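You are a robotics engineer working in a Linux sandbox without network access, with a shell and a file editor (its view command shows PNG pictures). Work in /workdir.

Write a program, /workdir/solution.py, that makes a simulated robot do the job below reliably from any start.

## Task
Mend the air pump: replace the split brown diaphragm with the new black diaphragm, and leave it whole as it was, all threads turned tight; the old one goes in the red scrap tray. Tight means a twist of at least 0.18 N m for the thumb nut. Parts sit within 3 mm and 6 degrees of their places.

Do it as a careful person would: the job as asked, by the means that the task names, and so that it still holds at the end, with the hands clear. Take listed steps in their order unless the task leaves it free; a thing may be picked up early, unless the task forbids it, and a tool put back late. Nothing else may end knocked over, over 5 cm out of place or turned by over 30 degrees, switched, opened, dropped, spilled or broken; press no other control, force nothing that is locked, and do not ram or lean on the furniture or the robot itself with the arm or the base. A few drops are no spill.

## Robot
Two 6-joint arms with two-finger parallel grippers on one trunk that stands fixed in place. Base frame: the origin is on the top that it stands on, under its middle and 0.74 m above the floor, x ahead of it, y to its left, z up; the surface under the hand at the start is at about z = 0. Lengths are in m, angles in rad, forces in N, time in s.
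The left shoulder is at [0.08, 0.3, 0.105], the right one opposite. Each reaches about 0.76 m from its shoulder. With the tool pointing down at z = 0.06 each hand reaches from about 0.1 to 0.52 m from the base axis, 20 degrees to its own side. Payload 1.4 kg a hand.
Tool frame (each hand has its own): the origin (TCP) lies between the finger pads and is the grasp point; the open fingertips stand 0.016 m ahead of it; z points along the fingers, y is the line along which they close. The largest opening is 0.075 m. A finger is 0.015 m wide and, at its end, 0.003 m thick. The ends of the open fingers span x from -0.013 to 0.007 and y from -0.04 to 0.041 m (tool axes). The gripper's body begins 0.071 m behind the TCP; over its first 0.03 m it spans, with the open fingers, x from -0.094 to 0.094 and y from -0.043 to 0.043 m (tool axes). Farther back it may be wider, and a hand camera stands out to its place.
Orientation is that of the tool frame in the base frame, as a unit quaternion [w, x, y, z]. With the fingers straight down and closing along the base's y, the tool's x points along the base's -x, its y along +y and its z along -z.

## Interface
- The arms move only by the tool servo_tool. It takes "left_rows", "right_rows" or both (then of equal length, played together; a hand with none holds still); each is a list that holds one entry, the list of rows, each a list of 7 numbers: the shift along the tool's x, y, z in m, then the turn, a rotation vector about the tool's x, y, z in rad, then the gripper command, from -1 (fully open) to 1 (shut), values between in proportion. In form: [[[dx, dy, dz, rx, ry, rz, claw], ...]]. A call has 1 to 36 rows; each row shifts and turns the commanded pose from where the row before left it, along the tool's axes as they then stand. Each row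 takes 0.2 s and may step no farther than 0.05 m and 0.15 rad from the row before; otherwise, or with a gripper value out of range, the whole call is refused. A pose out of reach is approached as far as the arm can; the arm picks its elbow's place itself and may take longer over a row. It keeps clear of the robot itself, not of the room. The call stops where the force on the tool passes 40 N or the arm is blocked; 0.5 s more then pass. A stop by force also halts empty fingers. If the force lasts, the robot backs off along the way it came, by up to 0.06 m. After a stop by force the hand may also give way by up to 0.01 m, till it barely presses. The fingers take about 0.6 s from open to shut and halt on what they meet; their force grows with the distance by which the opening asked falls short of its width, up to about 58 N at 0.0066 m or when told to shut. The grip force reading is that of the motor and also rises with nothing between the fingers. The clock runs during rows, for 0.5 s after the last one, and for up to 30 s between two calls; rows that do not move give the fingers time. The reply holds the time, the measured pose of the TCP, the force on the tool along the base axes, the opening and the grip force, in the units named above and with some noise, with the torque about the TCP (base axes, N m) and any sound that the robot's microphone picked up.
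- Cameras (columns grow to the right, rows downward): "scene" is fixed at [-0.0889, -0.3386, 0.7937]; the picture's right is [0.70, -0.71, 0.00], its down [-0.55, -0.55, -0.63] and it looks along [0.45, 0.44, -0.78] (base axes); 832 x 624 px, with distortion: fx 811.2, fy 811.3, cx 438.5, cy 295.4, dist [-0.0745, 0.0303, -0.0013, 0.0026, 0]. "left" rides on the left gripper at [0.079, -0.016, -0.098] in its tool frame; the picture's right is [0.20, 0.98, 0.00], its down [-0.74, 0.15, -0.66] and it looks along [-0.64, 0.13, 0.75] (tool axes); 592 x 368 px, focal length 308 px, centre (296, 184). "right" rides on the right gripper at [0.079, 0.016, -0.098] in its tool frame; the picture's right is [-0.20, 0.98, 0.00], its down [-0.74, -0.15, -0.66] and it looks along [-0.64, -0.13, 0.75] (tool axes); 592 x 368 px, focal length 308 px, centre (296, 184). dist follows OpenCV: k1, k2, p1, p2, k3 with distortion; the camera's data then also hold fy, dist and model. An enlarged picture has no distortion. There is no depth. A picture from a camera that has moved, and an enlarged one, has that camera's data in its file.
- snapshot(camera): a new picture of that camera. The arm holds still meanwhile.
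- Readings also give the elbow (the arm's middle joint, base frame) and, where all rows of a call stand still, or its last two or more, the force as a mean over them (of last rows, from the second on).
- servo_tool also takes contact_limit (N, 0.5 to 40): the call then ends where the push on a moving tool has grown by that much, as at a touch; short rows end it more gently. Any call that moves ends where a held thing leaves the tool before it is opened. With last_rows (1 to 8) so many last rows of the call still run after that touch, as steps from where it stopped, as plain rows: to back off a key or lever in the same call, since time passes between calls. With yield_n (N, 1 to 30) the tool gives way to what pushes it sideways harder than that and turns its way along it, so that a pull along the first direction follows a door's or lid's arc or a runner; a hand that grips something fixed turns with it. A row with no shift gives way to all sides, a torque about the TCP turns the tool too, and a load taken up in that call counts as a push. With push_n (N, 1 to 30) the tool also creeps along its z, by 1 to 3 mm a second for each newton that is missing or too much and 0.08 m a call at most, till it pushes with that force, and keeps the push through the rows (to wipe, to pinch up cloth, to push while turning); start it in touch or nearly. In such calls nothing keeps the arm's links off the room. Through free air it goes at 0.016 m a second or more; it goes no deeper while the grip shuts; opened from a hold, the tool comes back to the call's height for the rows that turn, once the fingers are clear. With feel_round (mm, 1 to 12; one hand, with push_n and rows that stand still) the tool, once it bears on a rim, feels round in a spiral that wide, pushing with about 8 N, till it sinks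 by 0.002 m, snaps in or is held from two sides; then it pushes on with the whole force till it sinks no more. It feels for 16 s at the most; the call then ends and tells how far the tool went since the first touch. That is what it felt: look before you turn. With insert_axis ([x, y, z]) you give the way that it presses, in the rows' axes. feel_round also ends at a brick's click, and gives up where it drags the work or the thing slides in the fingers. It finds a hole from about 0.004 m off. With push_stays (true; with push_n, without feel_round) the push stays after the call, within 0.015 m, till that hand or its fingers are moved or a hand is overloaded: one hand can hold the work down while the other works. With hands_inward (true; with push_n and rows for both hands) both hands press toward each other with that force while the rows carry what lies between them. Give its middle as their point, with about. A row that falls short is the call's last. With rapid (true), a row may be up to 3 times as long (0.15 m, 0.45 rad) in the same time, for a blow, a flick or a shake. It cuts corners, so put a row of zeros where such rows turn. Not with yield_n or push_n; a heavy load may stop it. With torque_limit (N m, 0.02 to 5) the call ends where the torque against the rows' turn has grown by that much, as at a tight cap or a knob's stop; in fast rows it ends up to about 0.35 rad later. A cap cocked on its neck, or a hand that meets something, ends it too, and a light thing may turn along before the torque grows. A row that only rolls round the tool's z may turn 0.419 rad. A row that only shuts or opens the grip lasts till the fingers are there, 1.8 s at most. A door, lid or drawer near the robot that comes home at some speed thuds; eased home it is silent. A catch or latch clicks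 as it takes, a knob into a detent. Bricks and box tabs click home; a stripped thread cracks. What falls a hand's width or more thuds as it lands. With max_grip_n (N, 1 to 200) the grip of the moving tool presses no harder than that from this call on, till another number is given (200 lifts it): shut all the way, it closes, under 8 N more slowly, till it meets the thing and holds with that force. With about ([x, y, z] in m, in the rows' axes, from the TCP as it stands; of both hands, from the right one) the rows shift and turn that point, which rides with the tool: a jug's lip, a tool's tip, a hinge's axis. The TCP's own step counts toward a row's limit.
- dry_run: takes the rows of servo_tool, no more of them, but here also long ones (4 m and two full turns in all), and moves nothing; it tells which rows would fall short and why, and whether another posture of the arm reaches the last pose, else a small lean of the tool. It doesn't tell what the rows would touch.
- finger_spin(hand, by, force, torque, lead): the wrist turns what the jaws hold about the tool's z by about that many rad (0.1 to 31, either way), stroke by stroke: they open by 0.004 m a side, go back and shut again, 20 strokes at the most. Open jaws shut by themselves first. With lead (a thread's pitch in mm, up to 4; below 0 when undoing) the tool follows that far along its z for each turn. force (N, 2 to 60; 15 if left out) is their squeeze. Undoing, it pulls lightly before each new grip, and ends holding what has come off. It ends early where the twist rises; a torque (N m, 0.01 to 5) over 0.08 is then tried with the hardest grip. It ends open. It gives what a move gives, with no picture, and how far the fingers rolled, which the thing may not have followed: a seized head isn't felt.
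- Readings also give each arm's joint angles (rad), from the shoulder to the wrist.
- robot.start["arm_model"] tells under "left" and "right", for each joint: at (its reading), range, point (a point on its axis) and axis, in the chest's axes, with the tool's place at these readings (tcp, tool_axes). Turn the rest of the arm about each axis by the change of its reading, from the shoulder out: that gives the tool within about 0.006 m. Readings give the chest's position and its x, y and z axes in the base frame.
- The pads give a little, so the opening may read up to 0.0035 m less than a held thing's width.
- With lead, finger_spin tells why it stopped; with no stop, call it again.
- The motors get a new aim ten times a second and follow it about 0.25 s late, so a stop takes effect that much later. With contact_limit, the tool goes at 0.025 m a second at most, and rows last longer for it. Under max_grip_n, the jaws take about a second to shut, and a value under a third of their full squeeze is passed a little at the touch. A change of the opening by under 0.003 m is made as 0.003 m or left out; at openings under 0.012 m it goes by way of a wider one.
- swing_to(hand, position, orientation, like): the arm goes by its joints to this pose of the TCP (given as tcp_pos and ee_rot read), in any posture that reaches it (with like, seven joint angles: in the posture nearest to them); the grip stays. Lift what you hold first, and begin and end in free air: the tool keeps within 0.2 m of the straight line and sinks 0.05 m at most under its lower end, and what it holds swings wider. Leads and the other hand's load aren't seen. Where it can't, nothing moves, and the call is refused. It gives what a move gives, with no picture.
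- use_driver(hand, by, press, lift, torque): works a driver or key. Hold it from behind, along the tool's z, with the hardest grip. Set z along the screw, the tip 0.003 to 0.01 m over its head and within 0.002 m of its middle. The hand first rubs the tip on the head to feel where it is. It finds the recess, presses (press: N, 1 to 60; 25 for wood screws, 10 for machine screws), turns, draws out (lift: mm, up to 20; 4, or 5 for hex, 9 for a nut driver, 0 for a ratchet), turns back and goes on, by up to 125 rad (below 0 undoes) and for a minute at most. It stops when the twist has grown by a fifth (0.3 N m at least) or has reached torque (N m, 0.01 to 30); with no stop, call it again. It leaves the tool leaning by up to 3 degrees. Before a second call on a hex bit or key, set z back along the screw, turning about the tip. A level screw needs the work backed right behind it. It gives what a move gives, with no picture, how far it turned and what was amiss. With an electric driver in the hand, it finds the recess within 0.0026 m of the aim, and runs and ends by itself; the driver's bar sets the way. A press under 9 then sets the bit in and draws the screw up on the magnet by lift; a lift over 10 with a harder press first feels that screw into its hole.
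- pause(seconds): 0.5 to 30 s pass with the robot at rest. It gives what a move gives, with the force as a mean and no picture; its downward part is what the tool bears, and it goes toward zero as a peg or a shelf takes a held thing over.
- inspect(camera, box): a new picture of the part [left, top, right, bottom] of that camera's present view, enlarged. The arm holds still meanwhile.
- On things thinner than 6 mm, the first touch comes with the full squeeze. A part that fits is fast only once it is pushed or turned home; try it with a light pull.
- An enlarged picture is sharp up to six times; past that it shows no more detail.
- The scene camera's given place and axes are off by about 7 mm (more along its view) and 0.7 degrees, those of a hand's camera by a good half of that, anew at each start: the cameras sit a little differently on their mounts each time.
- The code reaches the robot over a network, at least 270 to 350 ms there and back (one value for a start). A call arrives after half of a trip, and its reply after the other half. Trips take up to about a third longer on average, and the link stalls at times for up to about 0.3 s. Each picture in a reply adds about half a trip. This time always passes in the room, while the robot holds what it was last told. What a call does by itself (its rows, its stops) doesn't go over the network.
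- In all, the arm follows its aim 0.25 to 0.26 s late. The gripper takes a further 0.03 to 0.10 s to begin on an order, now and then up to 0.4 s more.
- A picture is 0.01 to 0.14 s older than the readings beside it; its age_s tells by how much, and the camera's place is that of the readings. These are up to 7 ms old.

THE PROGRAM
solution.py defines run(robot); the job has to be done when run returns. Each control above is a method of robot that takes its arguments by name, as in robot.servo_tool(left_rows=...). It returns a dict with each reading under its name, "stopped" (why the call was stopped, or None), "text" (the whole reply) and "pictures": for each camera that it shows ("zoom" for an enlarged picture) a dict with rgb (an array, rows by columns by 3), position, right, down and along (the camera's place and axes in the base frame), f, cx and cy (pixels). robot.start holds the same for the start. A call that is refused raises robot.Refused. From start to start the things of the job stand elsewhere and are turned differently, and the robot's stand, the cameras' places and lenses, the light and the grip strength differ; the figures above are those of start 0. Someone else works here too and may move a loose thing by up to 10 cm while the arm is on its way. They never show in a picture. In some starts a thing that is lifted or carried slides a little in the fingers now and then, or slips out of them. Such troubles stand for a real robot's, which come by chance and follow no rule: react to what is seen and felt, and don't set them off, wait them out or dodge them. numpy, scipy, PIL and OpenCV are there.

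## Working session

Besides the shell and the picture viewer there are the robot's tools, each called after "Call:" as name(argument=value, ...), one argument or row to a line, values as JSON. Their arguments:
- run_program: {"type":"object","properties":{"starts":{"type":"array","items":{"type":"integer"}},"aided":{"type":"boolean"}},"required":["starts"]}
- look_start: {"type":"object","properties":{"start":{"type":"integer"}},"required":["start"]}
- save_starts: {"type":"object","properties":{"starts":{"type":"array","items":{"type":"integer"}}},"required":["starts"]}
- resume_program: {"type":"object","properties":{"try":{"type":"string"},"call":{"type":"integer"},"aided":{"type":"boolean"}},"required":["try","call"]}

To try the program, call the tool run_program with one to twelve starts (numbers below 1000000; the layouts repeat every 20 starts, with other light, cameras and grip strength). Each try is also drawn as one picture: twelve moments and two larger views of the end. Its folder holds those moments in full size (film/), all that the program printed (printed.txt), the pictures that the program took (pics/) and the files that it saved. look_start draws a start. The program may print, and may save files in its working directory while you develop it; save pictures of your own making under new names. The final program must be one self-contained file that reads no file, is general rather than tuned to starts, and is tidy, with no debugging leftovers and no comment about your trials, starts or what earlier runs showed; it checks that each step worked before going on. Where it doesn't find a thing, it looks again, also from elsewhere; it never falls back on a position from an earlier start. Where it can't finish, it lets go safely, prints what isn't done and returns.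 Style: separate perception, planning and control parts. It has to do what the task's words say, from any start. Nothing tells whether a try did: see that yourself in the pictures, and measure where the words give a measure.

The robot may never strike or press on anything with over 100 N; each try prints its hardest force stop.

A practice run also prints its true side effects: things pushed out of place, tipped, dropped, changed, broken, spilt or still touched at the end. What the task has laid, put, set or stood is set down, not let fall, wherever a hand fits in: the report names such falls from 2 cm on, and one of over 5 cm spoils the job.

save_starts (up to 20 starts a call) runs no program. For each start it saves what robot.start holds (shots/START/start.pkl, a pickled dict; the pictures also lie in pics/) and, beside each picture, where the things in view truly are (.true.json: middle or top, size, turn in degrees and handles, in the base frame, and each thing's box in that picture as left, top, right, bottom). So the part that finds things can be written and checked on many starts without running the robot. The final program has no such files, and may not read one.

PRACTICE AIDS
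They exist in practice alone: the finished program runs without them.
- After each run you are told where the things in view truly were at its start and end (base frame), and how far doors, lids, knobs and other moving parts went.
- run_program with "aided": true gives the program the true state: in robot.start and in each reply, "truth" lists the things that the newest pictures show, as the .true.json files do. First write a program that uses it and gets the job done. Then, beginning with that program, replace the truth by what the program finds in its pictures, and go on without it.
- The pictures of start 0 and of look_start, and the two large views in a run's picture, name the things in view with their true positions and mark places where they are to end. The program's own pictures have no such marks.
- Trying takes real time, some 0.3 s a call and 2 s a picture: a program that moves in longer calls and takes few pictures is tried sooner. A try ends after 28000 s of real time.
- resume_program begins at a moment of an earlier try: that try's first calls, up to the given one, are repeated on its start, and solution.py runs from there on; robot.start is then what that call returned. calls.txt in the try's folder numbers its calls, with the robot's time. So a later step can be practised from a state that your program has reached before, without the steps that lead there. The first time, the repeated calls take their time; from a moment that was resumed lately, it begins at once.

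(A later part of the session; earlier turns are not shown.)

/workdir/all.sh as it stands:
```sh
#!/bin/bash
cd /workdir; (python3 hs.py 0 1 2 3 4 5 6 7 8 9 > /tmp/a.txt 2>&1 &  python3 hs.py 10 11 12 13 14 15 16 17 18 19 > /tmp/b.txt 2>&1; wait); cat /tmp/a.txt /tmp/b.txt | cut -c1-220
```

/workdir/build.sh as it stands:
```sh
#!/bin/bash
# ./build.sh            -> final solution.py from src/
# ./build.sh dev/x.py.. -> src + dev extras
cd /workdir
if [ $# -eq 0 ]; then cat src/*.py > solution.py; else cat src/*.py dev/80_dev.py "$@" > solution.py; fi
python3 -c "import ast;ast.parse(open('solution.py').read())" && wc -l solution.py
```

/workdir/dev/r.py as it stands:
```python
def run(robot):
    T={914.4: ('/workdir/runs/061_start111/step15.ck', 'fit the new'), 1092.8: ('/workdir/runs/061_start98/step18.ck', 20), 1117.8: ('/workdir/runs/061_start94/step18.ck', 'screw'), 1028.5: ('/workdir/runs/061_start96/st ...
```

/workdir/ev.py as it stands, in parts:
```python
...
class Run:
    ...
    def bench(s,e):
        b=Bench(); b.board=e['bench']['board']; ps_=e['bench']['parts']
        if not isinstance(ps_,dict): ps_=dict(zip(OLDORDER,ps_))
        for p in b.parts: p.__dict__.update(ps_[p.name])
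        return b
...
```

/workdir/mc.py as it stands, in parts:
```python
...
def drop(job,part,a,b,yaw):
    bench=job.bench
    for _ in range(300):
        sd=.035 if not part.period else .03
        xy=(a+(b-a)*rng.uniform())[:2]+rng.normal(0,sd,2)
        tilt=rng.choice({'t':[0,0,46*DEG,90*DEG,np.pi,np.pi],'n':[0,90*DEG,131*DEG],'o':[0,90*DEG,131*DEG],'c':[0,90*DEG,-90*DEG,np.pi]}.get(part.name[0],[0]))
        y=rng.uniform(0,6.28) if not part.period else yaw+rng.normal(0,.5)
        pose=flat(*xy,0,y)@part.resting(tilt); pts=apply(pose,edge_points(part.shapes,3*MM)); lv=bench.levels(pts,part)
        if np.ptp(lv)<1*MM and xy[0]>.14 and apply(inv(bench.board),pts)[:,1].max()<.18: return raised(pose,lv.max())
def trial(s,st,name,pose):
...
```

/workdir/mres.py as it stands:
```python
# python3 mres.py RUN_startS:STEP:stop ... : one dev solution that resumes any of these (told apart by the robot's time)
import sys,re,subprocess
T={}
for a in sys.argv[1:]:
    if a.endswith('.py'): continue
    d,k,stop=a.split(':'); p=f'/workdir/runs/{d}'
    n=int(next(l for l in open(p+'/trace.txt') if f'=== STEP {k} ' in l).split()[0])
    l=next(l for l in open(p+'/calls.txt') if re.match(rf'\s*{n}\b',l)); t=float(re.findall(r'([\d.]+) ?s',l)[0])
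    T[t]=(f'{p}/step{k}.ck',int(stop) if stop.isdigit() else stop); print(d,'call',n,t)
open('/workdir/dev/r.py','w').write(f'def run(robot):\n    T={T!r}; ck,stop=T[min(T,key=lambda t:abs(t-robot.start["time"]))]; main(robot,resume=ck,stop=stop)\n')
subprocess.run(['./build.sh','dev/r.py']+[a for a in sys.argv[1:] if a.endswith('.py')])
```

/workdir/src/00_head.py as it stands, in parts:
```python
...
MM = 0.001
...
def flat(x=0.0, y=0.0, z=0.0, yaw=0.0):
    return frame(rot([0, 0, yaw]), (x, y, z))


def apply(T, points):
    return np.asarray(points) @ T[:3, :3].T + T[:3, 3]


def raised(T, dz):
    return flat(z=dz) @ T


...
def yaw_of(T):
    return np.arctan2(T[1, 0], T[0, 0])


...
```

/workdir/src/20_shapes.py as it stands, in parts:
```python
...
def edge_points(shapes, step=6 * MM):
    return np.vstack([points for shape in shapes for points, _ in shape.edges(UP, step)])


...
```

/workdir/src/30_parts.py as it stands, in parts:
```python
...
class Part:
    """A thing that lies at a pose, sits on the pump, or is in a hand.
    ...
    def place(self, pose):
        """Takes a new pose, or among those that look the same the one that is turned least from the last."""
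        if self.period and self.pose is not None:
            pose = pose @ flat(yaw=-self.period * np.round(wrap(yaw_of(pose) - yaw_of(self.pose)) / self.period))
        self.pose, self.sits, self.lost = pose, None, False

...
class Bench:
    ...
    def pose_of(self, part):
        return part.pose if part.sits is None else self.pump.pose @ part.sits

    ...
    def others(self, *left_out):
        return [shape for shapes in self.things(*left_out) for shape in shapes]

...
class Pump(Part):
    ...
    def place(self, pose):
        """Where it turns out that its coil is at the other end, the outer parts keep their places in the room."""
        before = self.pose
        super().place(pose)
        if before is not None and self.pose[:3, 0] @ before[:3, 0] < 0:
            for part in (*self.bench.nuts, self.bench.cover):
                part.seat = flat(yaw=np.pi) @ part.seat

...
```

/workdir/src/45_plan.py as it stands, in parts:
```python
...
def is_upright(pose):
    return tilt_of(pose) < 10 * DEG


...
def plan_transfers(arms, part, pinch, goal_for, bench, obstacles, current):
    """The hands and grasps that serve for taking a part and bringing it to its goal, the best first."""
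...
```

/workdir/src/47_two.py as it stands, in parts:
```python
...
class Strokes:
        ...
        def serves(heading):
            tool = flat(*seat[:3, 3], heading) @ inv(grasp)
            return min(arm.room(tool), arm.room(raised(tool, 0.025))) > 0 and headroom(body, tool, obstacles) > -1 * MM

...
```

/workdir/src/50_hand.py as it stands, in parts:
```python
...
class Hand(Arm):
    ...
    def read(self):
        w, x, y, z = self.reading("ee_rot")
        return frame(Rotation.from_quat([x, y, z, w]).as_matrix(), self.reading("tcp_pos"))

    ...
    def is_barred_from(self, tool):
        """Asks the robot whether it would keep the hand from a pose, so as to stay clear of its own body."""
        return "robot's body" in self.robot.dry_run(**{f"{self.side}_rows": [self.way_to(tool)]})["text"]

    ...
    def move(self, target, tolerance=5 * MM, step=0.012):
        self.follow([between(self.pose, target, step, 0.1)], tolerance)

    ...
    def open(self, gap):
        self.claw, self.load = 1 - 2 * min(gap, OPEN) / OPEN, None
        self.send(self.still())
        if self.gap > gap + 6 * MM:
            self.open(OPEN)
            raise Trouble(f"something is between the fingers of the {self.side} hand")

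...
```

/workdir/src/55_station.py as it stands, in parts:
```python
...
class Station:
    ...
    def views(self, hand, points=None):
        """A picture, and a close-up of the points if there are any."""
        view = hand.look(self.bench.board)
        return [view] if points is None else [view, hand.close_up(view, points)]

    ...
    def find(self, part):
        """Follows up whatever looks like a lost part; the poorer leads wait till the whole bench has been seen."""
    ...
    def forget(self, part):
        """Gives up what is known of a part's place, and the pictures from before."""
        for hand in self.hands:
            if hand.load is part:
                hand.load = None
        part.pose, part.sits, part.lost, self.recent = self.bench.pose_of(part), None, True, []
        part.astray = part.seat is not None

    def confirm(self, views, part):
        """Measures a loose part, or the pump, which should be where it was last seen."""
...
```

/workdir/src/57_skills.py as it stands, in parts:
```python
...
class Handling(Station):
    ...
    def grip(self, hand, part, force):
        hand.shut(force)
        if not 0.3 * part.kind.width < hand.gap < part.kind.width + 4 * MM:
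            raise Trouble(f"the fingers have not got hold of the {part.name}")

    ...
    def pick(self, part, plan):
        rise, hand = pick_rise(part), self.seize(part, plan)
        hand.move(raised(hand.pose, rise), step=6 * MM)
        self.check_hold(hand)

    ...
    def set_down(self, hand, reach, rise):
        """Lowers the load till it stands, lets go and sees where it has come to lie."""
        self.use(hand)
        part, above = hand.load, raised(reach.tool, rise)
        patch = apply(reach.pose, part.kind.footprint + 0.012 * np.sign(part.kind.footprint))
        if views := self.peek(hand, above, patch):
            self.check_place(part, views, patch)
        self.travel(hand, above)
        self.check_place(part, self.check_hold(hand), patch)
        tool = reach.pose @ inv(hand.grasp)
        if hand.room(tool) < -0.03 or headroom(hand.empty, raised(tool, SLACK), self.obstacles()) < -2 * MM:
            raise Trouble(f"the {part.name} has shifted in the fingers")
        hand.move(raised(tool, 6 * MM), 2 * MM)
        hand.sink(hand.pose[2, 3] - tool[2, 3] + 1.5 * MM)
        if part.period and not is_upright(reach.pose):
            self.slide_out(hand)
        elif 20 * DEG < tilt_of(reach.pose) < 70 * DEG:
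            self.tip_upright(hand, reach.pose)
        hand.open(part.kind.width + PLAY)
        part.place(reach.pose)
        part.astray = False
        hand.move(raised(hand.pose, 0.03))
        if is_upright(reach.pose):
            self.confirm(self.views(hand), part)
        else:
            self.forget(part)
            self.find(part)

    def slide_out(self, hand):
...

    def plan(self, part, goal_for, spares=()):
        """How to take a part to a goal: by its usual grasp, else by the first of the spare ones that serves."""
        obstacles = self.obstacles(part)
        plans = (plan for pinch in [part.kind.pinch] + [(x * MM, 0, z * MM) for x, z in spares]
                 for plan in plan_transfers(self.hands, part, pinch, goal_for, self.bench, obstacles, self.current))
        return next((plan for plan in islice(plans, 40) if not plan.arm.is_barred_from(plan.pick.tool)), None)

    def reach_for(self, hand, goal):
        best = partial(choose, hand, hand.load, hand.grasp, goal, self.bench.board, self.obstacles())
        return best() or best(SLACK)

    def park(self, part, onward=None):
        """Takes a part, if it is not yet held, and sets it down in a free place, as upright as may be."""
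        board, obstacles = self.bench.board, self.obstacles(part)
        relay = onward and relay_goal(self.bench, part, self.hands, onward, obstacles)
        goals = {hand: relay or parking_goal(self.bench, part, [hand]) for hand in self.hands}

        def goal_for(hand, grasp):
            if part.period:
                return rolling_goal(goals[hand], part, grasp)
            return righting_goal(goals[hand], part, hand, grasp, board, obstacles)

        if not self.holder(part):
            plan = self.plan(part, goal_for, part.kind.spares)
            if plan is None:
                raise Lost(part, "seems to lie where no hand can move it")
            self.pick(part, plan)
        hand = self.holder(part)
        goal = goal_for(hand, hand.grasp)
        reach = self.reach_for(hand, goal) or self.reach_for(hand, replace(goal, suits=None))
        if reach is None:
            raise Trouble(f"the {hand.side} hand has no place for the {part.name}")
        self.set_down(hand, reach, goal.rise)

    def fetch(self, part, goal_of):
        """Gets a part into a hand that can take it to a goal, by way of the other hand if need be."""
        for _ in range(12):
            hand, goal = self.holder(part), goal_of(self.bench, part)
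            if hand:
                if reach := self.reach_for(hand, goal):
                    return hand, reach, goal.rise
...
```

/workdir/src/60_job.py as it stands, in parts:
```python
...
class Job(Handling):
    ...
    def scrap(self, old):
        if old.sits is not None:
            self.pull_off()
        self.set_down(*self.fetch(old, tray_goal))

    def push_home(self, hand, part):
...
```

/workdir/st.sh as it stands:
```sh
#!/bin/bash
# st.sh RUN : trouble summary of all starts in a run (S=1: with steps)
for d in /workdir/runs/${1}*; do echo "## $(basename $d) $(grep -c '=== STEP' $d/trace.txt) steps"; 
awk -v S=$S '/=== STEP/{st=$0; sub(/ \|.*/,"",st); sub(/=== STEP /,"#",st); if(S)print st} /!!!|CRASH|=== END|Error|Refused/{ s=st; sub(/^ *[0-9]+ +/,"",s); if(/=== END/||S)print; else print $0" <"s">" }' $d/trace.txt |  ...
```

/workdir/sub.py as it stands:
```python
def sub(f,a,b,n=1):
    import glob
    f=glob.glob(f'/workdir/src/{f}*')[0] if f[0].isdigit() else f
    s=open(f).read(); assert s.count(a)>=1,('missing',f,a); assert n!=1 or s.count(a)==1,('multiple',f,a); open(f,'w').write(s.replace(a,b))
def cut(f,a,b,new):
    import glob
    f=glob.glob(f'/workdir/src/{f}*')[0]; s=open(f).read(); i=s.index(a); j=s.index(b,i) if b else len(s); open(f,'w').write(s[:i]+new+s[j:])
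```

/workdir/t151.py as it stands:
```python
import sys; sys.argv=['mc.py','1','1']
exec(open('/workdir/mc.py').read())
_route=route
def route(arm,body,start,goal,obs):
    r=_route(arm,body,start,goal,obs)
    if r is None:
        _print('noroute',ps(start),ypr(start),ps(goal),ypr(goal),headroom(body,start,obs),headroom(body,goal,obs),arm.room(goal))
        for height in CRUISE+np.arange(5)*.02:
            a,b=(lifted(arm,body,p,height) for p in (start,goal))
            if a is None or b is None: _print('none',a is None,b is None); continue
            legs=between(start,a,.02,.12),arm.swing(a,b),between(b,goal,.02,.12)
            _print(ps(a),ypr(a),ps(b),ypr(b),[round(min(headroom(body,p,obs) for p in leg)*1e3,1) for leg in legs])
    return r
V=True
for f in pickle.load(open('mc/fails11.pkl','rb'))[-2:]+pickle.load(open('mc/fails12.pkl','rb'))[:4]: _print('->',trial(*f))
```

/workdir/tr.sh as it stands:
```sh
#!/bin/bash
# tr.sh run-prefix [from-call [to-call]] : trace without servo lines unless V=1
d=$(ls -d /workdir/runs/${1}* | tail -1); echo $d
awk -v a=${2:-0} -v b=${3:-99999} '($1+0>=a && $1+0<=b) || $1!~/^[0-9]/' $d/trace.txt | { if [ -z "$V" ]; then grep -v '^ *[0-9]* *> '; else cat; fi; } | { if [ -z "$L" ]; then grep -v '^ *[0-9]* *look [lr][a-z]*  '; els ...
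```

Call:
resume_program(
  try="061_start98",
  call=548,
  aided=true,
)

```text
start 98: the program ran to its end; ended at 1539 s after 269 calls; force stops 0; side effects: none; picture: runs/066_start98/film.png
truly, at the start (base frame, m): air pump chassis middle [0.367, 0.12, 0.043], turned -91.0 degrees; air pump cover middle [0.367, 0.12, 0.049], turned -91.0 degrees; new black diaphragm middle [0.292, 0.271, 0.022], turned -94.0 degrees; thumb nut middle [0.369, 0.186, 0.075], turned -91.0 degrees; thumb nut middle [0.365, 0.054, 0.075], turned -91.0 degrees; scrap top [0.257, -0.089, 0.013], turned 66.0 degrees; orange towel middle [0.439, 0.519, 0.022], its own corners [[0.529, 0.53, 0.003], [0.446, 0.619, 0.003], [0.355, 0.63, 0.022], [0.358, 0.391, 0.005]], 30% lying open; grey project board middle [0.37, 0.051, 0.005], turned -90.0 degrees; red scrap tray middle [0.257, -0.089, 0.02], turned 66.0 degrees; air pump leaflet middle [0.639, -0.001, 0.133], turned -89.0 degrees; cream laundry basket middle [0.59, -0.685, 0.045], turned 90.0 degrees
truly, at the end (base frame, m): air pump chassis middle [0.361, 0.118, 0.043], turned -93.0 degrees; air pump cover middle [0.36, 0.119, 0.049], turned -94.0 degrees; thumb nut middle [0.364, 0.184, 0.075], turned 84.0 degrees; thumb nut middle [0.357, 0.052, 0.075], turned -49.0 degrees; split brown diaphragm middle [0.256, -0.088, 0.026], turned 20.0 degrees; scrap top [0.257, -0.089, 0.013], turned 66.0 degrees; orange towel middle [0.439, 0.519, 0.022], its own corners [[0.529, 0.53, 0.003], [0.446, 0.619, 0.003], [0.355, 0.63, 0.022], [0.358, 0.391, 0.005]], 30% lying open; folded teal t-shirt middle [0.179, -0.719, 0.029], turned -89.0 degrees; folded teal t-shirt middle [0.196, -0.714, 0.009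], turned -91.0 degrees; red scrap tray middle [0.257, -0.089, 0.02], turned 66.0 degrees
```

Call:
resume_program(
  try="061_start94",
  call=552,
  aided=true,
)

```text
start 94: the program ran to its end; ended at 1444 s after 108 calls; force stops 0; side effects: none; picture: runs/067_start94/film.png
truly, at the start (base frame, m): air pump chassis middle [0.281, 0.095, 0.043], turned -94.0 degrees; air pump cover middle [0.281, 0.095, 0.049], turned -94.0 degrees; new black diaphragm middle [0.197, 0.262, 0.022], turned 57.0 degrees; thumb nut middle [0.286, 0.161, 0.075], turned -94.0 degrees; thumb nut middle [0.277, 0.03, 0.075], turned -94.0 degrees; scrap top [0.25, -0.115, 0.013], turned -89.0 degrees; air pump leaflet middle [0.582, 0.153, 0.133], turned -87.0 degrees; grey project board middle [0.308, 0.1, 0.005], turned -89.0 degrees; red scrap tray middle [0.25, -0.115, 0.02], turned -89.0 degrees; orange towel middle [0.389, 0.569, 0.022], its own corners [[0.479, 0.58, 0.003], [0.396, 0.669, 0.003], [0.305, 0.68, 0.022], [0.308, 0.441, 0.005]], 30% lying open; cream laundry basket middle [0.54, -0.635, 0.045], turned 90.0 degrees; teal t-shirt middle [0.544, -0.658, 0.046], its own corners (two of the hem, then the upper outer ends) [[0.662, -0.655, 0.007], [0.533, -0.676, 0.005], [0.63, -0.528, 0.006], [0.622, -0.722, 0.005]], the middle of its top edge [0.428, -0.627, 0.007], 13% lying open
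truly, at the end (base frame, m): air pump chassis middle [0.28, 0.096, 0.043], turned -93.0 degrees; magnet arm middle [0.28, 0.098, 0.052], turned -93.0 degrees; air pump cover middle [0.468, 0.234, 0.024], turned -89.0 degrees; new black diaphragm middle [0.281, 0.108, 0.044], turned 1.0 degrees; thumb nut middle [0.36, 0.28, 0.017], turned -17.0 degrees; thumb nut middle [0.28, 0.25, 0.017], turned 59.0 degrees; split brown diaphragm middle [0.25, -0.115, 0.026], turned -134.0 degrees; scrap top [0.25, -0.115, 0.013], turned -89.0 degrees; orange towel middle [0.389, 0.569, 0.022], its own corners [[0.479, 0.58, 0.003], [0.396, 0.669, 0.003], [0.305, 0.68, 0.022], [0.308, 0.441, 0.005]], 30% lying open; folded teal t-shirt middle [0.129, -0.669, 0.029], turned -89.0 degrees; folded teal t-shirt middle [0.146, -0.664, 0.009], turned -91.0 degrees; red scrap tray middle [0.25, -0.115, 0.02], turned -89.0 degrees; cream laundry basket middle [0.54, -0.635, 0.045], turned 90.0 degrees; grey project board middle [0.308, 0.1, 0.005], turned -89.0 degrees; teal t-shirt middle [0.544, -0.658, 0.046], its own corners (two of the hem, then the upper outer ends) [[0.662, -0.655, 0.007], [0.533, -0.676, 0.005], [0.63, -0.528, 0.006], [0.622, -0.722, 0.005]], the middle of its top edge [0.428, -0.627, 0.007], 13% lying open
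```

Call:
resume_program(
  try="061_start96",
  call=535,
  aided=true,
)

```text
start 96: the program ran to its end; ended at 1622 s after 259 calls; force stops 0; side effects: none; picture: runs/068_start96/film.png
truly, at the start (base frame, m): air pump chassis middle [0.303, 0.057, 0.043], turned -136.0 degrees; air pump cover middle [0.303, 0.057, 0.049], turned -136.0 degrees; new black diaphragm middle [0.237, 0.281, 0.022], turned 68.0 degrees; thumb nut middle [0.351, 0.103, 0.075], turned -136.0 degrees; thumb nut middle [0.256, 0.011, 0.075], turned -136.0 degrees; scrap top [0.243, -0.14, 0.013], turned -91.0 degrees; red scrap tray middle [0.243, -0.14, 0.02], turned -91.0 degrees; grey project board middle [0.305, 0.074, 0.005], turned -91.0 degrees; orange towel middle [0.389, 0.569, 0.022], its own corners [[0.479, 0.58, 0.003], [0.396, 0.669, 0.003], [0.305, 0.68, 0.022], [0.308, 0.441, 0.005]], 30% lying open; air pump leaflet middle [0.58, 0.048, 0.133], turned -88.0 degrees; cream laundry basket middle [0.54, -0.635, 0.045], turned 90.0 degrees; teal t-shirt middle [0.544, -0.658, 0.046], its own corners (two of the hem, then the upper outer ends) [[0.662, -0.655, 0.007], [0.533, -0.676, 0.005], [0.63, -0.528, 0.006], [0.622, -0.722, 0.005]], the middle of its top edge [0.428, -0.627, 0.007], 13% lying open
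truly, at the end (base frame, m): air pump chassis middle [0.302, 0.057, 0.043], turned -137.0 degrees; magnet arm middle [0.304, 0.06, 0.052], turned -137.0 degrees; air pump cover middle [0.301, 0.056, 0.049], turned -137.0 degrees; new black diaphragm middle [0.31, 0.065, 0.044], turned 34.0 degrees; thumb nut middle [0.307, 0.227, 0.017], turned 120.0 degrees; thumb nut middle [0.229, 0.19, 0.017], turned -44.0 degrees; orange towel middle [0.389, 0.569, 0.022], its own corners [[0.479, 0.58, 0.003], [0.396, 0.669, 0.003], [0.305, 0.68, 0.022], [0.308, 0.441, 0.005]], 30% lying open; red scrap tray middle [0.236, -0.141, 0.02], turned -90.0 degrees; folded teal t-shirt middle [0.129, -0.669, 0.029], turned -89.0 degrees; folded teal t-shirt middle [0.146, -0.664, 0.009], turned -91.0 degrees; cream laundry basket middle [0.54, -0.635, 0.045], turned 90.0 degrees; teal t-shirt middle [0.544, -0.658, 0.046], its own corners (two of the hem, then the upper outer ends) [[0.662, -0.655, 0.007], [0.533, -0.676, 0.005], [0.63, -0.528, 0.006], [0.622, -0.722, 0.005]], the middle of its top edge [0.428, -0.627, 0.007], 13% lying open; grey project board middle [0.305, 0.074, 0.005], turned -91.0 degrees
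```

Call:
resume_program(
  try="061_start102",
  call=333,
  aided=true,
)

```text
start 102: the program ran to its end; ended at 732 s after 48 calls; force stops 0; side effects: none; picture: runs/069_start102/film.png
truly, at the start (base frame, m): air pump chassis middle [0.35, 0.086, 0.043], turned -98.0 degrees; air pump cover middle [0.35, 0.086, 0.049], turned -98.0 degrees; new black diaphragm middle [0.257, 0.3, 0.022], turned -3.0 degrees; thumb nut middle [0.36, 0.151, 0.075], turned -98.0 degrees; thumb nut middle [0.341, 0.021, 0.075], turned -98.0 degrees; scrap top [0.258, -0.116, 0.013], turned -88.0 degrees; grey project board middle [0.31, 0.101, 0.005], turned -88.0 degrees; red scrap tray middle [0.258, -0.116, 0.02], turned -88.0 degrees; air pump leaflet middle [0.588, 0.095, 0.133], turned -90.0 degrees; orange towel middle [0.389, 0.569, 0.022], its own corners [[0.479, 0.58, 0.003], [0.396, 0.669, 0.003], [0.305, 0.68, 0.022], [0.308, 0.441, 0.005]], 30% lying open; cream laundry basket middle [0.54, -0.635, 0.045], turned 90.0 degrees; teal t-shirt middle [0.544, -0.658, 0.046], its own corners (two of the hem, then the upper outer ends) [[0.662, -0.655, 0.007], [0.533, -0.676, 0.005], [0.63, -0.528, 0.006], [0.622, -0.722, 0.005]], the middle of its top edge [0.428, -0.627, 0.007], 13% lying open
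truly, at the end (base frame, m): air pump chassis middle [0.35, 0.085, 0.043], turned -98.0 degrees; magnet arm middle [0.35, 0.088, 0.052], turned -98.0 degrees; air pump cover middle [0.42, 0.284, 0.027], turned -89.0 degrees; new black diaphragm middle [0.257, 0.3, 0.022], turned -3.0 degrees; thumb nut middle [0.33, 0.281, 0.017], turned -26.0 degrees; thumb nut middle [0.278, 0.22, 0.017], turned -149.0 degrees; split brown diaphragm middle [0.351, 0.097, 0.044], turned -98.0 degrees; scrap top [0.258, -0.116, 0.013], turned -88.0 degrees; orange towel middle [0.389, 0.569, 0.022], its own corners [[0.479, 0.58, 0.003], [0.396, 0.669, 0.003], [0.305, 0.68, 0.022], [0.308, 0.441, 0.005]], 30% lying open; folded teal t-shirt middle [0.129, -0.669, 0.029], turned -89.0 degrees; folded teal t-shirt middle [0.146, -0.664, 0.009], turned -91.0 degrees; red scrap tray middle [0.258, -0.116, 0.02], turned -88.0 degrees; cream laundry basket middle [0.54, -0.635, 0.045], turned 90.0 degrees; teal t-shirt middle [0.544, -0.658, 0.046], its own corners (two of the hem, then the upper outer ends) [[0.662, -0.655, 0.007], [0.533, -0.676, 0.005], [0.63, -0.528, 0.006], [0.622, -0.722, 0.005]], the middle of its top edge [0.428, -0.627, 0.007], 13% lying open; grey project board middle [0.31, 0.101, 0.005], turned -88.0 degrees
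```

```bash
cd /workdir; for r in 065 066 067 068 069; do S=1 N=30 ./st.sh $r | cut -c1-120; done
```

```text
## 065_start111 20 steps
 480 #15 find old diaphragm
 491 #16 put old diaphragm in scrap tray
 491 old diaphragm seems to lie where no hand can move it.
 491 #17 find old diaphragm
 499 #18 put old diaphragm in scrap tray
 499 old diaphragm seems to lie where no hand can move it.
 499 #19 find old diaphragm
 507 #20 put old diaphragm in scrap tray
 507 old diaphragm seems to lie where no hand can move it.
 507 #21 find old diaphragm
 515 #22 put old diaphragm in scrap tray
 515 old diaphragm seems to lie where no hand can move it.
 515 #23 find old diaphragm
 523 #24 put old diaphragm in scrap tray
 523 old diaphragm seems to lie where no hand can move it.
 523 #25 find old diaphragm
 531 #26 put old diaphragm in scrap tray
 531 old diaphragm seems to lie where no hand can move it.
 531 #27 find old diaphragm
 539 #28 put old diaphragm in scrap tray
 539 old diaphragm seems to lie where no hand can move it.
 539 #29 find old diaphragm
 547 #30 put old diaphragm in scrap tray
 547 old diaphragm seems to lie where no hand can move it.
 547 #31 find old diaphragm
 555 #32 put old diaphragm in scrap tray
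 555 old diaphragm seems to lie where no hand can move it.
 555 #33 find old diaphragm
 563 #34 put old diaphragm in scrap tray
 563 old diaphragm seems to lie where no hand can move it.
## 066_start98 2 steps
 548 #18 screw on and tighten thumb nut 1
 687 #19 screw on and tighten thumb nut 2
 817 === END UNDONE make sure that thumb nut 1 is tight real 1457s cpu 35s sim 1538s
## 067_start94 21 steps
 552 #18 fit cover
 570 fingers have not got hold of cover.
 570 #19 find cover
 582 #20 stand cover in a free place
 582 cover seems to lie where no hand can move it.
 582 #21 find cover
 591 #22 stand cover in a free place
 591 cover seems to lie where no hand can move it.
 591 #23 find cover
 599 #24 stand cover in a free place
 599 cover seems to lie where no hand can move it.
 599 #25 find cover
 607 #26 fit cover
 607 cover seems to lie where no hand can move it.
 607 #27 find cover
 615 #28 fit cover
 615 cover seems to lie where no hand can move it.
 615 #29 find cover
 623 #30 stand cover in a free place
 623 cover seems to lie where no hand can move it.
 623 #31 find cover
 632 #32 stand cover in a free place
 632 cover seems to lie where no hand can move it.
 632 #33 find cover
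 641 #34 stand cover in a free place
 641 cover seems to lie where no hand can move it.
 641 #35 find cover
 649 #36 stand cover in a free place
 649 cover seems to lie where no hand can move it.
 649 #37 find cover
## 068_start96 6 steps
 535 #19 find cover
 549 #20 stand cover in a free place
 549 cover seems to lie where no hand can move it.
 549 #21 find cover
 558 #22 stand cover in a free place
 595 #23 stand cover in a free place
 613 left hand does not get to its place (it falls short).
 613 #24 fit cover
 794 === END UNDONE screw on and tighten thumb nut 1 real 1509s cpu 119s sim 1622s
## 069_start102 2 steps
 333 #8 find cover
 343 #9 stand cover in a free place
 381 === END UNDONE take off lever real 722s cpu 24s sim 732s
```

```bash
cd /workdir && (nohup python3 mc.py 21 3 0 2 4 6 8 10 12 14 part=diaphragm > /tmp/mc21.txt 2>&1 &); (nohup python3 mc.py 22 2 1 3 5 7 9 11 part=nut > /tmp/mc22.txt 2>&1 &) ; V=1 ./tr.sh 067_start94 552 610 | grep -v leads | cut -c1-170 | grep -v "> l [0-9][0-9]r" | head -50; ./tr.sh 065_start111 480 510 | grep search; ls runs/067_start94/pics | head -30 | grep png | tr '\n' ' '
```

```text
/workdir/runs/067_start94
 552 === STEP 18 fit the cover | real 898s cpu 1s sim 0s
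 552 fetch cover
 552 plan cover -> None 
 552 park cover
 553 > dry every row is in reach
 553 plan cover -> transfer left c5.1 reach c1.1 (453.0,233.1,0.0) y91.3 t0.0 tool[-88.7 0. -0.] [2.8s]
 553 pick cover transfer left c5.1 reach c1.1 (453.0,233.1,0.0) y91.3 t0.0 tool[-88.7 0. -0.]
 553 approach left cover (453.0,233.1,40.0) y91.3 t180.0
 554 > l 1r [274.7 80.6 87.3] F [0.1 0.8 -0.4] Mz 0.01 gap 72.5 
 556 confirm cover L0.62 S0.57 n76 v0.68 (455.6,228.7,0.0) y92.2 t0.0 d [2.7 -4.5 0.9]
 557 > l 3r [462.5 229.7 64.2] F [-5.7 1. -0.2] Mz 0.02 gap 72.5 
 558 > l 1r [460.7 226.5 58.9] F [0.1 -1.2 -0.3] Mz -0.02 gap 72.5 
 559 > l 1r [462.1 227.6 58.1] F [0.4 -1.2 0.6] Mz 0.01 gap 72.5 
 560 > l 1r [461.2 226.1 60.3] F [7.3 -1.8 -0.2] Mz -0.02 gap 72.5 
 561 confirm cover L0.69 S0.62 n96 v0.75 (456.0,226.5,-0.0) y91.6 t0.0 d [0.4 -2.2 -0.6]
 562 > l 2r [459.6 226.7 48.5] F [4.5 -2.7 3.] Mz 0.02 gap 72.2 
 563 > l 2r [458.7 226.8 44.2] F [-5.6 1.3 3.6] Mz 0.05 gap 72.2 
 564 > l 1r [460.7 225.9 38.7] F [-3.9 0.2 3.2] Mz 0.0 gap 72.2 
 565 confirm cover L0.73 S0.62 n110 v0.75 (455.8,225.0,-0.0) y91.4 t0.0 d [-0.2 -1.4 -0.2]
 566 > l 1r [460.5 224.9 36.] F [-2.1 -0.2 3.6] Mz 0.04 gap 72.2 
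 567 > l 1r [460.3 225.1 34.] F [-7.1 -0.2 1.9] Mz 0.07 gap 72.2 
 568 > l 1r [460.5 224.5 34.2] F [-4.6 1.5 0.4] Mz 0.04 gap 72.2 
 569 > l 1r [462. 223.5 34.8] F [-3.7 0.2 -0.3] Mz 0.01 gap 72.2 
 570 > l 1r max_grip_n=20 [467.9 220.7 34.6] F [0. 0.9 2.4] Mz 0.06 gap 60.8 
 570 !!! Trouble: the fingers have not got hold of the cover.
 570 === STEP 19 find the cover | real 921s cpu 5s sim 1144s
 570 make_safe 
 571 > l 1r [464. 222. 34.8] F [1. -1.3 1.7] Mz 0.04 gap 74.9 
 572 > l 8r [468.1 220.8 103.9] F [-1.2 -0.3 -0.6] Mz -0.02 gap 74.9 
 574 > l 1r [472.5 194.1 123.] F [0.4 -0.3 -0.1] Mz -0.01 gap 74.9 
 575 examine cover [463. 220. 18.]
 576 > l 3r [470.3 191.4 127.2] F [0.3 -0.3 -0.4] Mz 0.01 gap 74.9 
 580 > l 5r [483.5 245. 123.4] F [1. -0.2 1.2] Mz -0.01 gap 74.9 
 582 search cover -> L0.82 S0.88 n337 v0.92 (457.8,234.8,5.4) y91.1 t12.1 [5.7s]
 582 === STEP 20 stand the cover in a free place | real 953s cpu 17s sim 1176s
 582 park cover
 582 plan cover -> None 
 582 !!! Trouble: the cover seems to lie where no hand can move it.
 582 === STEP 21 find the cover | real 953s cpu 18s sim 1176s
 582 make_safe 
 584 > l 7r [473.2 204.7 122.3] F [-1.5 -0.7 -1.1] Mz -0.02 gap 74.9 
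 585 examine cover [462. 222. 18.]
 586 > l 1r [476.8 194.2 126.2] F [-5.8 1.3 -2.6] Mz -0.06 gap 74.9 
 591 search cover -> L0.77 S0.86 n319 v0.91 (457.9,234.9,6.2) y91.0 t12.2 [5.8s]
 591 === STEP 22 stand the cover in a free place | real 984s cpu 29s sim 1208s
 591 park cover
 591 plan cover -> None 
 591 !!! Trouble: the cover seems to lie where no hand can move it.
 591 === STEP 23 find the cover | real 984s cpu 30s sim 1208s
 491 search old diaphragm -> L0.76 S0.55 n220 v0.96 (370.5,-178.6,27.0) y-15.0 t131.0 [1.8s]
 499 search old diaphragm -> L0.81 S0.54 n310 v0.98 (370.4,-178.7,27.7) y-15.1 t133.4 [1.9s]
 507 search old diaphragm -> L0.73 S0.42 n228 v0.88 (370.9,-178.6,26.9) y-15.0 t130.9 [2.0s]
608_zoom.png 612_left.png 617_left.png 621_left.png 631_left.png 634_left.png 635_zoom.png 638_left.png 639_zoom.png 642_left.png 644_left.png 645_zoom.png 647_left.png 648_zoom.png 650_left.png 
```

```bash
cd /workdir && sleep 540; cat /tmp/mc21.txt /tmp/mc22.txt; ps aux | grep "mc.py" | head -3
```

```text
4 old diaphragm (221,-59,27)y162t131 gap 7 0: the old diaphragm seems to lie where no hand can move it
{'new0': '0/12', 'new131': '0/5', 'new90': '0/7', 'old0': '0/8', 'old131': '1/5', 'old90': '0/8'}
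1 thumb nut 1 (254,151,9)y-55t0 gap 1 0: the thumb nut 1 seems to lie where no hand can move it
7 thumb nut 2 (391,-122,25)y86t180 gap 33 0: the thumb nut 2 has shifted in the fingers
{'thumb0': '1/15', 'thumb180': '1/10', 'thumb46': '0/7', 'thumb90': '0/8'}
agent     6261  0.0  0.0   4320  2644 ?        S    00:52   0:00 grep mc.py
```

```bash
cd /workdir; sed -n 60,181p src/30_parts.py; grep -n "plan_transfers" src/*.py
```

```text
TRAY = Kind({RED: DISH}, np.pi / 2)
CHASSIS = Kind({BLUE: BLOCK}, 2 * np.pi)


class Part:
    """A thing that lies at a pose, sits on the pump, or is in a hand.

    `seat` is its place on the pump and `sits` where it is there, both in the pump's frame. A part is `lost` while its
    pose is only a guess, and `astray` from when it gets lost till it is set down again.
    """

    def __init__(self, name, kind, seat=None, sits=False):
        self.name, self.kind, self.seat = name, kind, seat
        self.pose, self.sits, self.lost, self.astray = None, seat if sits else None, not sits, False

    @property
    def patches(self):
        return self.kind.patches

    @property
    def shapes(self):
        return [shape for shapes in self.kind.patches.values() for shape in shapes]

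    @property
    def period(self):
        return self.kind.period

    def place(self, pose):
        """Takes a new pose, or among those that look the same the one that is turned least from the last."""
        if self.period and self.pose is not None:
            pose = pose @ flat(yaw=-self.period * np.round(wrap(yaw_of(pose) - yaw_of(self.pose)) / self.period))
        self.pose, self.sits, self.lost = pose, None, False

    def resting(self, tilt=0.0):
        """Its pose when it lies over the origin; a long part tilts about its length."""
        pose = frame(rot([tilt, 0, 0] if self.period else [0, tilt, 0]))
        return raised(pose, -apply(pose, edge_points(self.shapes))[:, 2].min())


class Bench:
    """What is known of the board and the things on it."""

    def __init__(self):
        self.board = None
        self.nuts = [Part(f"thumb nut {k}", NUT, flat(x * MM, 0, 58 * MM), sits=True) for k, x in ((1, -66), (2, 66))]
        self.cover = Part("cover", COVER, flat(z=22 * MM), sits=True)
        self.lever = Part("lever", LEVER, flat(-3 * MM, 0, 38 * MM), sits=True)
        self.old = Part("old diaphragm", OLD, flat(-12 * MM, 0, 22 * MM), sits=True)
        self.new = Part("new diaphragm", NEW, self.old.seat)
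        self.tray = Part("scrap tray", TRAY)
        self.pump = Pump(self)
        self.parts = [self.pump, self.tray, *self.nuts, self.cover, self.lever, self.old, self.new]

    def pose_of(self, part):
        return part.pose if part.sits is None else self.pump.pose @ part.sits

    def loose(self, *left_out):
        """The other things whose places are known; what sits on the pump counts with it."""
        return [part for part in self.parts if part not in left_out and part.sits is None and not part.lost]

    def things(self, *left_out):
        return [placed(part.shapes_without(left_out) if part is self.pump else part.shapes, part.pose)
                for part in self.loose(*left_out)]

    def others(self, *left_out):
        return [shape for shapes in self.things(*left_out) for shape in shapes]

    def twins(self, part):
        """The shapes that have a part's colour but belong to other things."""
        known = self.loose(part) + self.pump.members([part]) * (not self.pump.lost and part is not self.pump)
        return [shape for other in known for colour in set(other.kind.patches) & set(part.patches) - {None}
                for shape in placed(other.kind.patches[colour], self.pose_of(other))]

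    def levels(self, points, *left_out):
        """The heights of what lies under these points."""
        eye = points.mean(0) + 20 * UP
        first = hits(eye, points * [1, 1, 0] - eye, placed(BOARD, self.board) + self.others(*left_out))
        return eye[2] * (1 - np.minimum(first, 1))


class Pump(Part):
    """The chassis with whatever sits on it; the nuts, which go up and down, do not count as its edges."""

    def __init__(self, bench):
        super().__init__("pump", CHASSIS)
        self.bench = bench

    @property
    def closed(self):
        return self.bench.cover.sits is not None

    @property
    def patches(self):
        return {BROWN: placed(HOOD, self.bench.cover.sits)} if self.closed else self.kind.patches

    @property
    def period(self):
        return np.pi if self.closed else self.kind.period

    @property
    def shapes(self):
        return self.shapes_without(())

    def place(self, pose):
        """Where it turns out that its coil is at the other end, the outer parts keep their places in the room."""
        before = self.pose
        super().place(pose)
        if before is not None and self.pose[:3, 0] @ before[:3, 0] < 0:
            for part in (*self.bench.nuts, self.bench.cover):
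                part.seat = flat(yaw=np.pi) @ part.seat

    def members(self, left_out):
        """The parts on the pump that are not hidden under the cover."""
        bench = self.bench
        inner = [bench.lever, bench.old, bench.new] if not self.closed or bench.cover in left_out else []
        return [part for part in (*bench.nuts, bench.cover, *inner) if part.sits is not None and part not in left_out]

    def shapes_without(self, left_out):
        members, shapes = self.members(left_out), BLOCK + STUDS
        if self.bench.cover not in members:
            shapes = shapes + WORKS + (BOSS if self.bench.old.sits is None and self.bench.new.sits is None else [])
        return shapes + [shape for part in members for shape in placed(part.shapes, part.sits, part.kind is not NUT)]
src/45_plan.py:240:def plan_transfers(arms, part, pinch, goal_for, bench, obstacles, current):
src/57_skills.py:141:                 for plan in plan_transfers(self.hands, part, pinch, goal_for, self.bench, obstacles, self.current))
```

```bash
cd /workdir && python3 - <<'E'
from sub import *
sub('30_parts','''    def loose(self, *left_out):''','''    def stand_in(self, part):
        """An upright part that fills about the same place as this one."""
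        pose, other = self.pose_of(part), Part(part.name, part.kind)
        lowest = apply(pose, edge_points(part.shapes))[:, 2].min()
        other.place(flat(*apply(pose, part.kind.pinch)[:2], lowest, yaw_of(pose)) @ flat(-part.kind.pinch[0]))
        return other

    def loose(self, *left_out):''')
sub('57_skills','''        if not 0.3 * part.kind.width < hand.gap < part.kind.width + 4 * MM:''','''        if not 0.3 * part.kind.width < hand.gap < 1.1 * part.kind.width + 2 * MM:''')
sub('57_skills','''        """Lowers the load till it stands, lets go and sees where it has come to lie."""''','''        """Lowers the load till it stands, and lets go."""''')
sub('57_skills','''        hand.move(raised(hand.pose, 0.03))
        if is_upright(reach.pose):
            self.confirm(self.views(hand), part)
        else:
            self.forget(part)
            self.find(part)
''','''        hand.move(raised(hand.pose, 0.03))
''')
cut('57_skills','    def plan(self','    def reach_for','''    def plan(self, part, goal_for, spares=(), anyhow=False):
        """How to take a part to a goal: by its usual grasp, else by the first of the spare ones that serves.

        To take it `anyhow` is to grip it as if it stood upright.
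        """
        obstacles, model = self.obstacles(part), self.bench.stand_in(part) if anyhow else part
        plans = (plan for pinch in [part.kind.pinch] + [(x * MM, 0, z * MM) for x, z in spares]
                 for plan in plan_transfers(self.hands, model, pinch, goal_for, self.bench, obstacles, self.current))
        return next((plan for plan in islice(plans, 40) if not plan.arm.is_barred_from(plan.pick.tool)), None)

''')
sub('57_skills','''        board, obstacles = self.bench.board, self.obstacles(part)
        relay''','''        board, obstacles, stood = self.bench.board, self.obstacles(part), is_upright(self.bench.pose_of(part))
        relay''')
sub('57_skills','''            plan = self.plan(part, goal_for, part.kind.spares)
            if plan is None:''','''            spares = part.kind.spares
            plan = self.plan(part, goal_for, spares) or self.plan(part, goal_for, spares, anyhow=True)
            if plan is None:''')
sub('57_skills','''        self.set_down(hand, reach, goal.rise)

''','''        self.set_down(hand, reach, goal.rise)
        if stood and is_upright(reach.pose):
            self.confirm(self.views(hand), part)
        else:
            self.forget(part)
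            self.find(part)

''')
sub('60_job','''        self.set_down(*self.fetch(old, tray_goal))
''','''        hand, reach, rise = self.fetch(old, tray_goal)
        self.set_down(hand, reach, rise)
        self.confirm(self.views(hand), old)
''')
s=open('mc.py').read()
s=s.replace("        if np.ptp(lv)<1*MM and xy[0]>.14","        if TIGHTMC and cKDTree(edge_points(bench.others(part),3*MM)[:,:2]).query(pts[:,:2])[0].min()>.006: continue\n        if np.ptp(lv)<1*MM and xy[0]>.14").replace("only=[","TIGHTMC='tight=1' in ARG; only=[")
open('mc.py','w').write(s)
E
./build.sh && python3 lint.py; (nohup python3 mc.py 31 3 0 2 4 6 8 10 12 14 part=diaphragm tight=1 > /tmp/mc31.txt 2>&1 &); (nohup python3 mc.py 32 2 1 3 5 7 9 11 part=nut tight=1 > /tmp/mc32.txt 2>&1 &) ; sleep 560; cat /tmp/mc31.txt /tmp/mc32.txt
```

```text
2697 solution.py
unused globals []
unused attrs []
unknown attrs []
lines 2697 over 120: 0
12 old diaphragm (309,-462,31)y-37t131 gap 5 0: the old diaphragm seems to lie where no hand can move it
14 new diaphragm (347,146,27)y55t131 gap 2 0: the new diaphragm seems to lie where no hand can move it
{'new0': '0/8', 'new131': '1/13', 'new90': '0/3', 'old0': '0/6', 'old131': '1/6', 'old90': '0/9'}
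1 thumb nut 2 (265,102,82)y164t180 gap 2 0: there is no clear way for the left hand
3 thumb nut 1 (252,145,25)y179t180 gap 4 0: there is no clear way for the left hand
5 thumb nut 2 (269,151,25)y55t180 gap 3 0: there is no clear way for the left hand
```

```bash
cd /workdir; cat /tmp/mc32.txt; ps aux | grep "mc.py" | head -2; sed -i "s/^for f in .*/import os\nfor f in pickle.load(open(os.environ['F'],'rb')): _print('->',trial(*f))/" t151.py; F=mc/fails32.pkl timeout 500 python3 t151.py 2>&1 | cut -c1-200 | head -70
```

```text
1 thumb nut 2 (265,102,82)y164t180 gap 2 0: there is no clear way for the left hand
3 thumb nut 1 (252,145,25)y179t180 gap 4 0: there is no clear way for the left hand
5 thumb nut 2 (269,151,25)y55t180 gap 3 0: there is no clear way for the left hand
{'thumb0': '0/10', 'thumb180': '3/15', 'thumb46': '0/9', 'thumb90': '0/6'}
agent     6551  0.0  0.0   4320  2644 ?        S    01:41   0:00 grep mc.py
2 pick thumb nut 2 l (265,102,82)y-91t180 [89 43  0]
13 down thumb nut 2 (262,260,21)y61t90 [ 61 -47   0]
noroute (265,108,115)y-91t137 [89 43  0] (261,258,53)y-119t133 [ 61 -47   0] 0.011791625133772347 0.00126853290197421 0.19822482586619655
(270,104,122)y-91t137 [89 43  0] (288,252,114)y-119t133 [ 61 -47   0] [np.float64(18.1), np.float64(-13.3), np.float64(-3.5)]
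(270,104,142)y-91t137 [89 43  0] (288,252,134)y-119t133 [ 61 -47   0] [np.float64(24.3), np.float64(-5.3), np.float64(-2.6)]
(270,104,162)y-91t137 [89 43  0] (288,252,153)y-116t132 [ 64 -48  -4] [np.float64(26.2), np.float64(3.3), np.float64(-1.9)]
(270,104,182)y-91t137 [89 43  0] (288,252,173)y-106t128 [ 74 -49 -18] [np.float64(27.3), np.float64(16.1), np.float64(-1.5)]
(270,104,202)y-91t137 [89 43  0] (288,252,193)y-99t126 [ 81 -49 -27] [np.float64(28.0), 30.0, np.float64(-1.2)]
-> 0: there is no clear way for the left hand
2 pick thumb nut 1 l (252,145,25)y119t180 [-61 -50   0]
13 down thumb nut 1 (265,280,23)y60t95 [-120   35    0]
noroute (249,151,57)y119t130 [-61 -50   0] (314,268,116)y60t145 [-120   35    0] 0.003226063627473791 0.03 0.29707171343525995
(268,136,113)y119t130 [-61 -50   0] (314,268,116)y60t145 [-120   35    0] [np.float64(-1.8), np.float64(11.0), 30.0]
(268,136,133)y119t130 [-61 -50   0] (314,268,136)y60t145 [-120   35    0] [np.float64(-1.8), np.float64(18.9), 30.0]
(268,136,153)y119t130 [-61 -50   0] (314,268,156)y60t145 [-120   35    0] [np.float64(-0.8), 30.0, 30.0]
(268,136,173)y119t130 [-61 -50   0] (314,268,176)y60t145 [-120   35    0] [np.float64(-0.1), 30.0, 30.0]
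(268,136,193)y119t130 [-61 -50   0] (314,268,195)y62t144 [-118   36    3] [np.float64(0.4), 30.0, 30.0]
-> 0: there is no clear way for the left hand
2 pick thumb nut 2 l (269,151,25)y160t180 [-20 -50   0]
13 down thumb nut 2 (238,310,23)y-90t95 [90 35  0]
noroute (262,153,57)y160t130 [-20 -50   0] (258,339,116)y-92t145 [88 34 -4] 0.0026761440050002655 0.03 0.012642882502461233
(275,143,113)y160t130 [-20 -50   0] (261,339,116)y-92t145 [88 34 -4] [np.float64(-2.8), np.float64(6.9), 30.0]
(275,143,133)y160t130 [-20 -50   0] (261,339,136)y-98t146 [ 82  32 -14] [np.float64(-1.4), np.float64(18.1), 30.0]
(275,143,153)y160t130 [-20 -50   0] (261,339,156)y-103t144 [ 77  29 -24] [np.float64(-0.6), 30.0, 30.0]
(275,143,173)y160t130 [-20 -50   0] (261,339,176)y-105t141 [ 75  26 -30] [np.float64(-0.1), 30.0, 30.0]
(275,143,193)y160t130 [-20 -50   0] (261,339,197)y-109t137 [ 71  22 -38] [np.float64(0.3), 30.0, 30.0]
-> 0: there is no clear way for the left hand
```

```bash
cd /workdir && (nohup ./all.sh > /tmp/all.txt 2>&1 &); python3 mres.py "061_start111:15:fit the new" 061_start94:18:screw
```

```text
2824 solution.py
061_start111 call 480 914.4
061_start94 call 552 1117.8
```

Call:
resume_program(
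  try="061_start111",
  call=480,
  aided=true,
)

```text
start 111: the program ran to its end; ended at 1097 s after 88 calls; force stops 0; side effects: none; picture: runs/070_start111/film.png
truly, at the start (base frame, m): air pump chassis middle [0.327, -0.166, 0.043], turned -62.0 degrees; air pump cover middle [0.327, -0.166, 0.049], turned -62.0 degrees; new black diaphragm middle [0.19, 0.05, 0.01], turned 97.0 degrees; thumb nut middle [0.296, -0.108, 0.075], turned -62.0 degrees; thumb nut middle [0.358, -0.224, 0.075], turned -62.0 degrees; scrap top [0.315, -0.331, 0.013], turned -89.0 degrees; orange towel middle [0.439, 0.369, 0.022], its own corners [[0.529, 0.38, 0.003], [0.446, 0.469, 0.003], [0.355, 0.48, 0.022], [0.358, 0.241, 0.005]], 30% lying open; red scrap tray middle [0.315, -0.331, 0.02], turned -89.0 degrees; grey project board middle [0.37, -0.115, 0.005], turned -89.0 degrees; air pump leaflet middle [0.642, -0.058, 0.133], turned -91.0 degrees
truly, at the end (base frame, m): air pump chassis middle [0.327, -0.167, 0.043], turned -62.0 degrees; magnet arm middle [0.457, -0.353, 0.014], turned -149.0 degrees; air pump cover middle [0.37, -0.025, 0.027], turned -29.0 degrees; new black diaphragm middle [0.305, 0.122, 0.022], turned 168.0 degrees; thumb nut middle [0.436, -0.172, 0.017], turned 153.0 degrees; thumb nut middle [0.426, -0.294, 0.017], turned 109.0 degrees; split brown diaphragm middle [0.314, -0.33, 0.026], turned 76.0 degrees; scrap top [0.315, -0.331, 0.013], turned -89.0 degrees; orange towel middle [0.439, 0.369, 0.022], its own corners [[0.529, 0.38, 0.003], [0.446, 0.469, 0.003], [0.355, 0.48, 0.022], [0.358, 0.241, 0.005]], 30% lying open; red scrap tray middle [0.315, -0.331, 0.02], turned -89.0 degrees; grey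 project board middle [0.37, -0.115, 0.005], turned -89.0 degrees; folded teal t-shirt middle [0.179, -0.869, 0.029], turned -89.0 degrees; folded teal t-shirt middle [0.196, -0.864, 0.009], turned -91.0 degrees
```

Call:
resume_program(
  try="061_start94",
  call=552,
  aided=true,
)

```text
start 94: the program ran to its end; ended at 1219 s after 69 calls; force stops 0; side effects: none; picture: runs/071_start94/film.png
truly, at the start (base frame, m): air pump chassis middle [0.281, 0.095, 0.043], turned -94.0 degrees; air pump cover middle [0.281, 0.095, 0.049], turned -94.0 degrees; new black diaphragm middle [0.197, 0.262, 0.022], turned 57.0 degrees; thumb nut middle [0.286, 0.161, 0.075], turned -94.0 degrees; thumb nut middle [0.277, 0.03, 0.075], turned -94.0 degrees; scrap top [0.25, -0.115, 0.013], turned -89.0 degrees; air pump leaflet middle [0.582, 0.153, 0.133], turned -87.0 degrees; grey project board middle [0.308, 0.1, 0.005], turned -89.0 degrees; red scrap tray middle [0.25, -0.115, 0.02], turned -89.0 degrees; orange towel middle [0.389, 0.569, 0.022], its own corners [[0.479, 0.58, 0.003], [0.396, 0.669, 0.003], [0.305, 0.68, 0.022], [0.308, 0.441, 0.005]], 30% lying open; cream laundry basket middle [0.54, -0.635, 0.045], turned 90.0 degrees; teal t-shirt middle [0.544, -0.658, 0.046], its own corners (two of the hem, then the upper outer ends) [[0.662, -0.655, 0.007], [0.533, -0.676, 0.005], [0.63, -0.528, 0.006], [0.622, -0.722, 0.005]], the middle of its top edge [0.428, -0.627, 0.007], 13% lying open
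truly, at the end (base frame, m): air pump chassis middle [0.28, 0.096, 0.043], turned -93.0 degrees; air pump cover middle [0.281, 0.096, 0.049], turned -93.0 degrees; thumb nut middle [0.36, 0.28, 0.017], turned -17.0 degrees; thumb nut middle [0.28, 0.25, 0.017], turned 59.0 degrees; split brown diaphragm middle [0.25, -0.115, 0.026], turned -134.0 degrees; scrap top [0.25, -0.115, 0.013], turned -89.0 degrees; orange towel middle [0.389, 0.569, 0.022], its own corners [[0.479, 0.58, 0.003], [0.396, 0.669, 0.003], [0.305, 0.68, 0.022], [0.308, 0.441, 0.005]], 30% lying open; folded teal t-shirt middle [0.129, -0.669, 0.029], turned -89.0 degrees; folded teal t-shirt middle [0.146, -0.664, 0.009], turned -91.0 degrees; red scrap tray middle [0.25, -0.115, 0.02], turned -89.0 degrees; cream laundry basket middle [0.54, -0.635, 0.045], turned 90.0 degrees; grey project board middle [0.308, 0.1, 0.005], turned -89.0 degrees; teal t-shirt middle [0.544, -0.658, 0.046], its own corners (two of the hem, then the upper outer ends) [[0.662, -0.655, 0.007], [0.533, -0.676, 0.005], [0.63, -0.528, 0.006], [0.622, -0.722, 0.005]], the middle of its top edge [0.428, -0.627, 0.007], 13% lying open
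```

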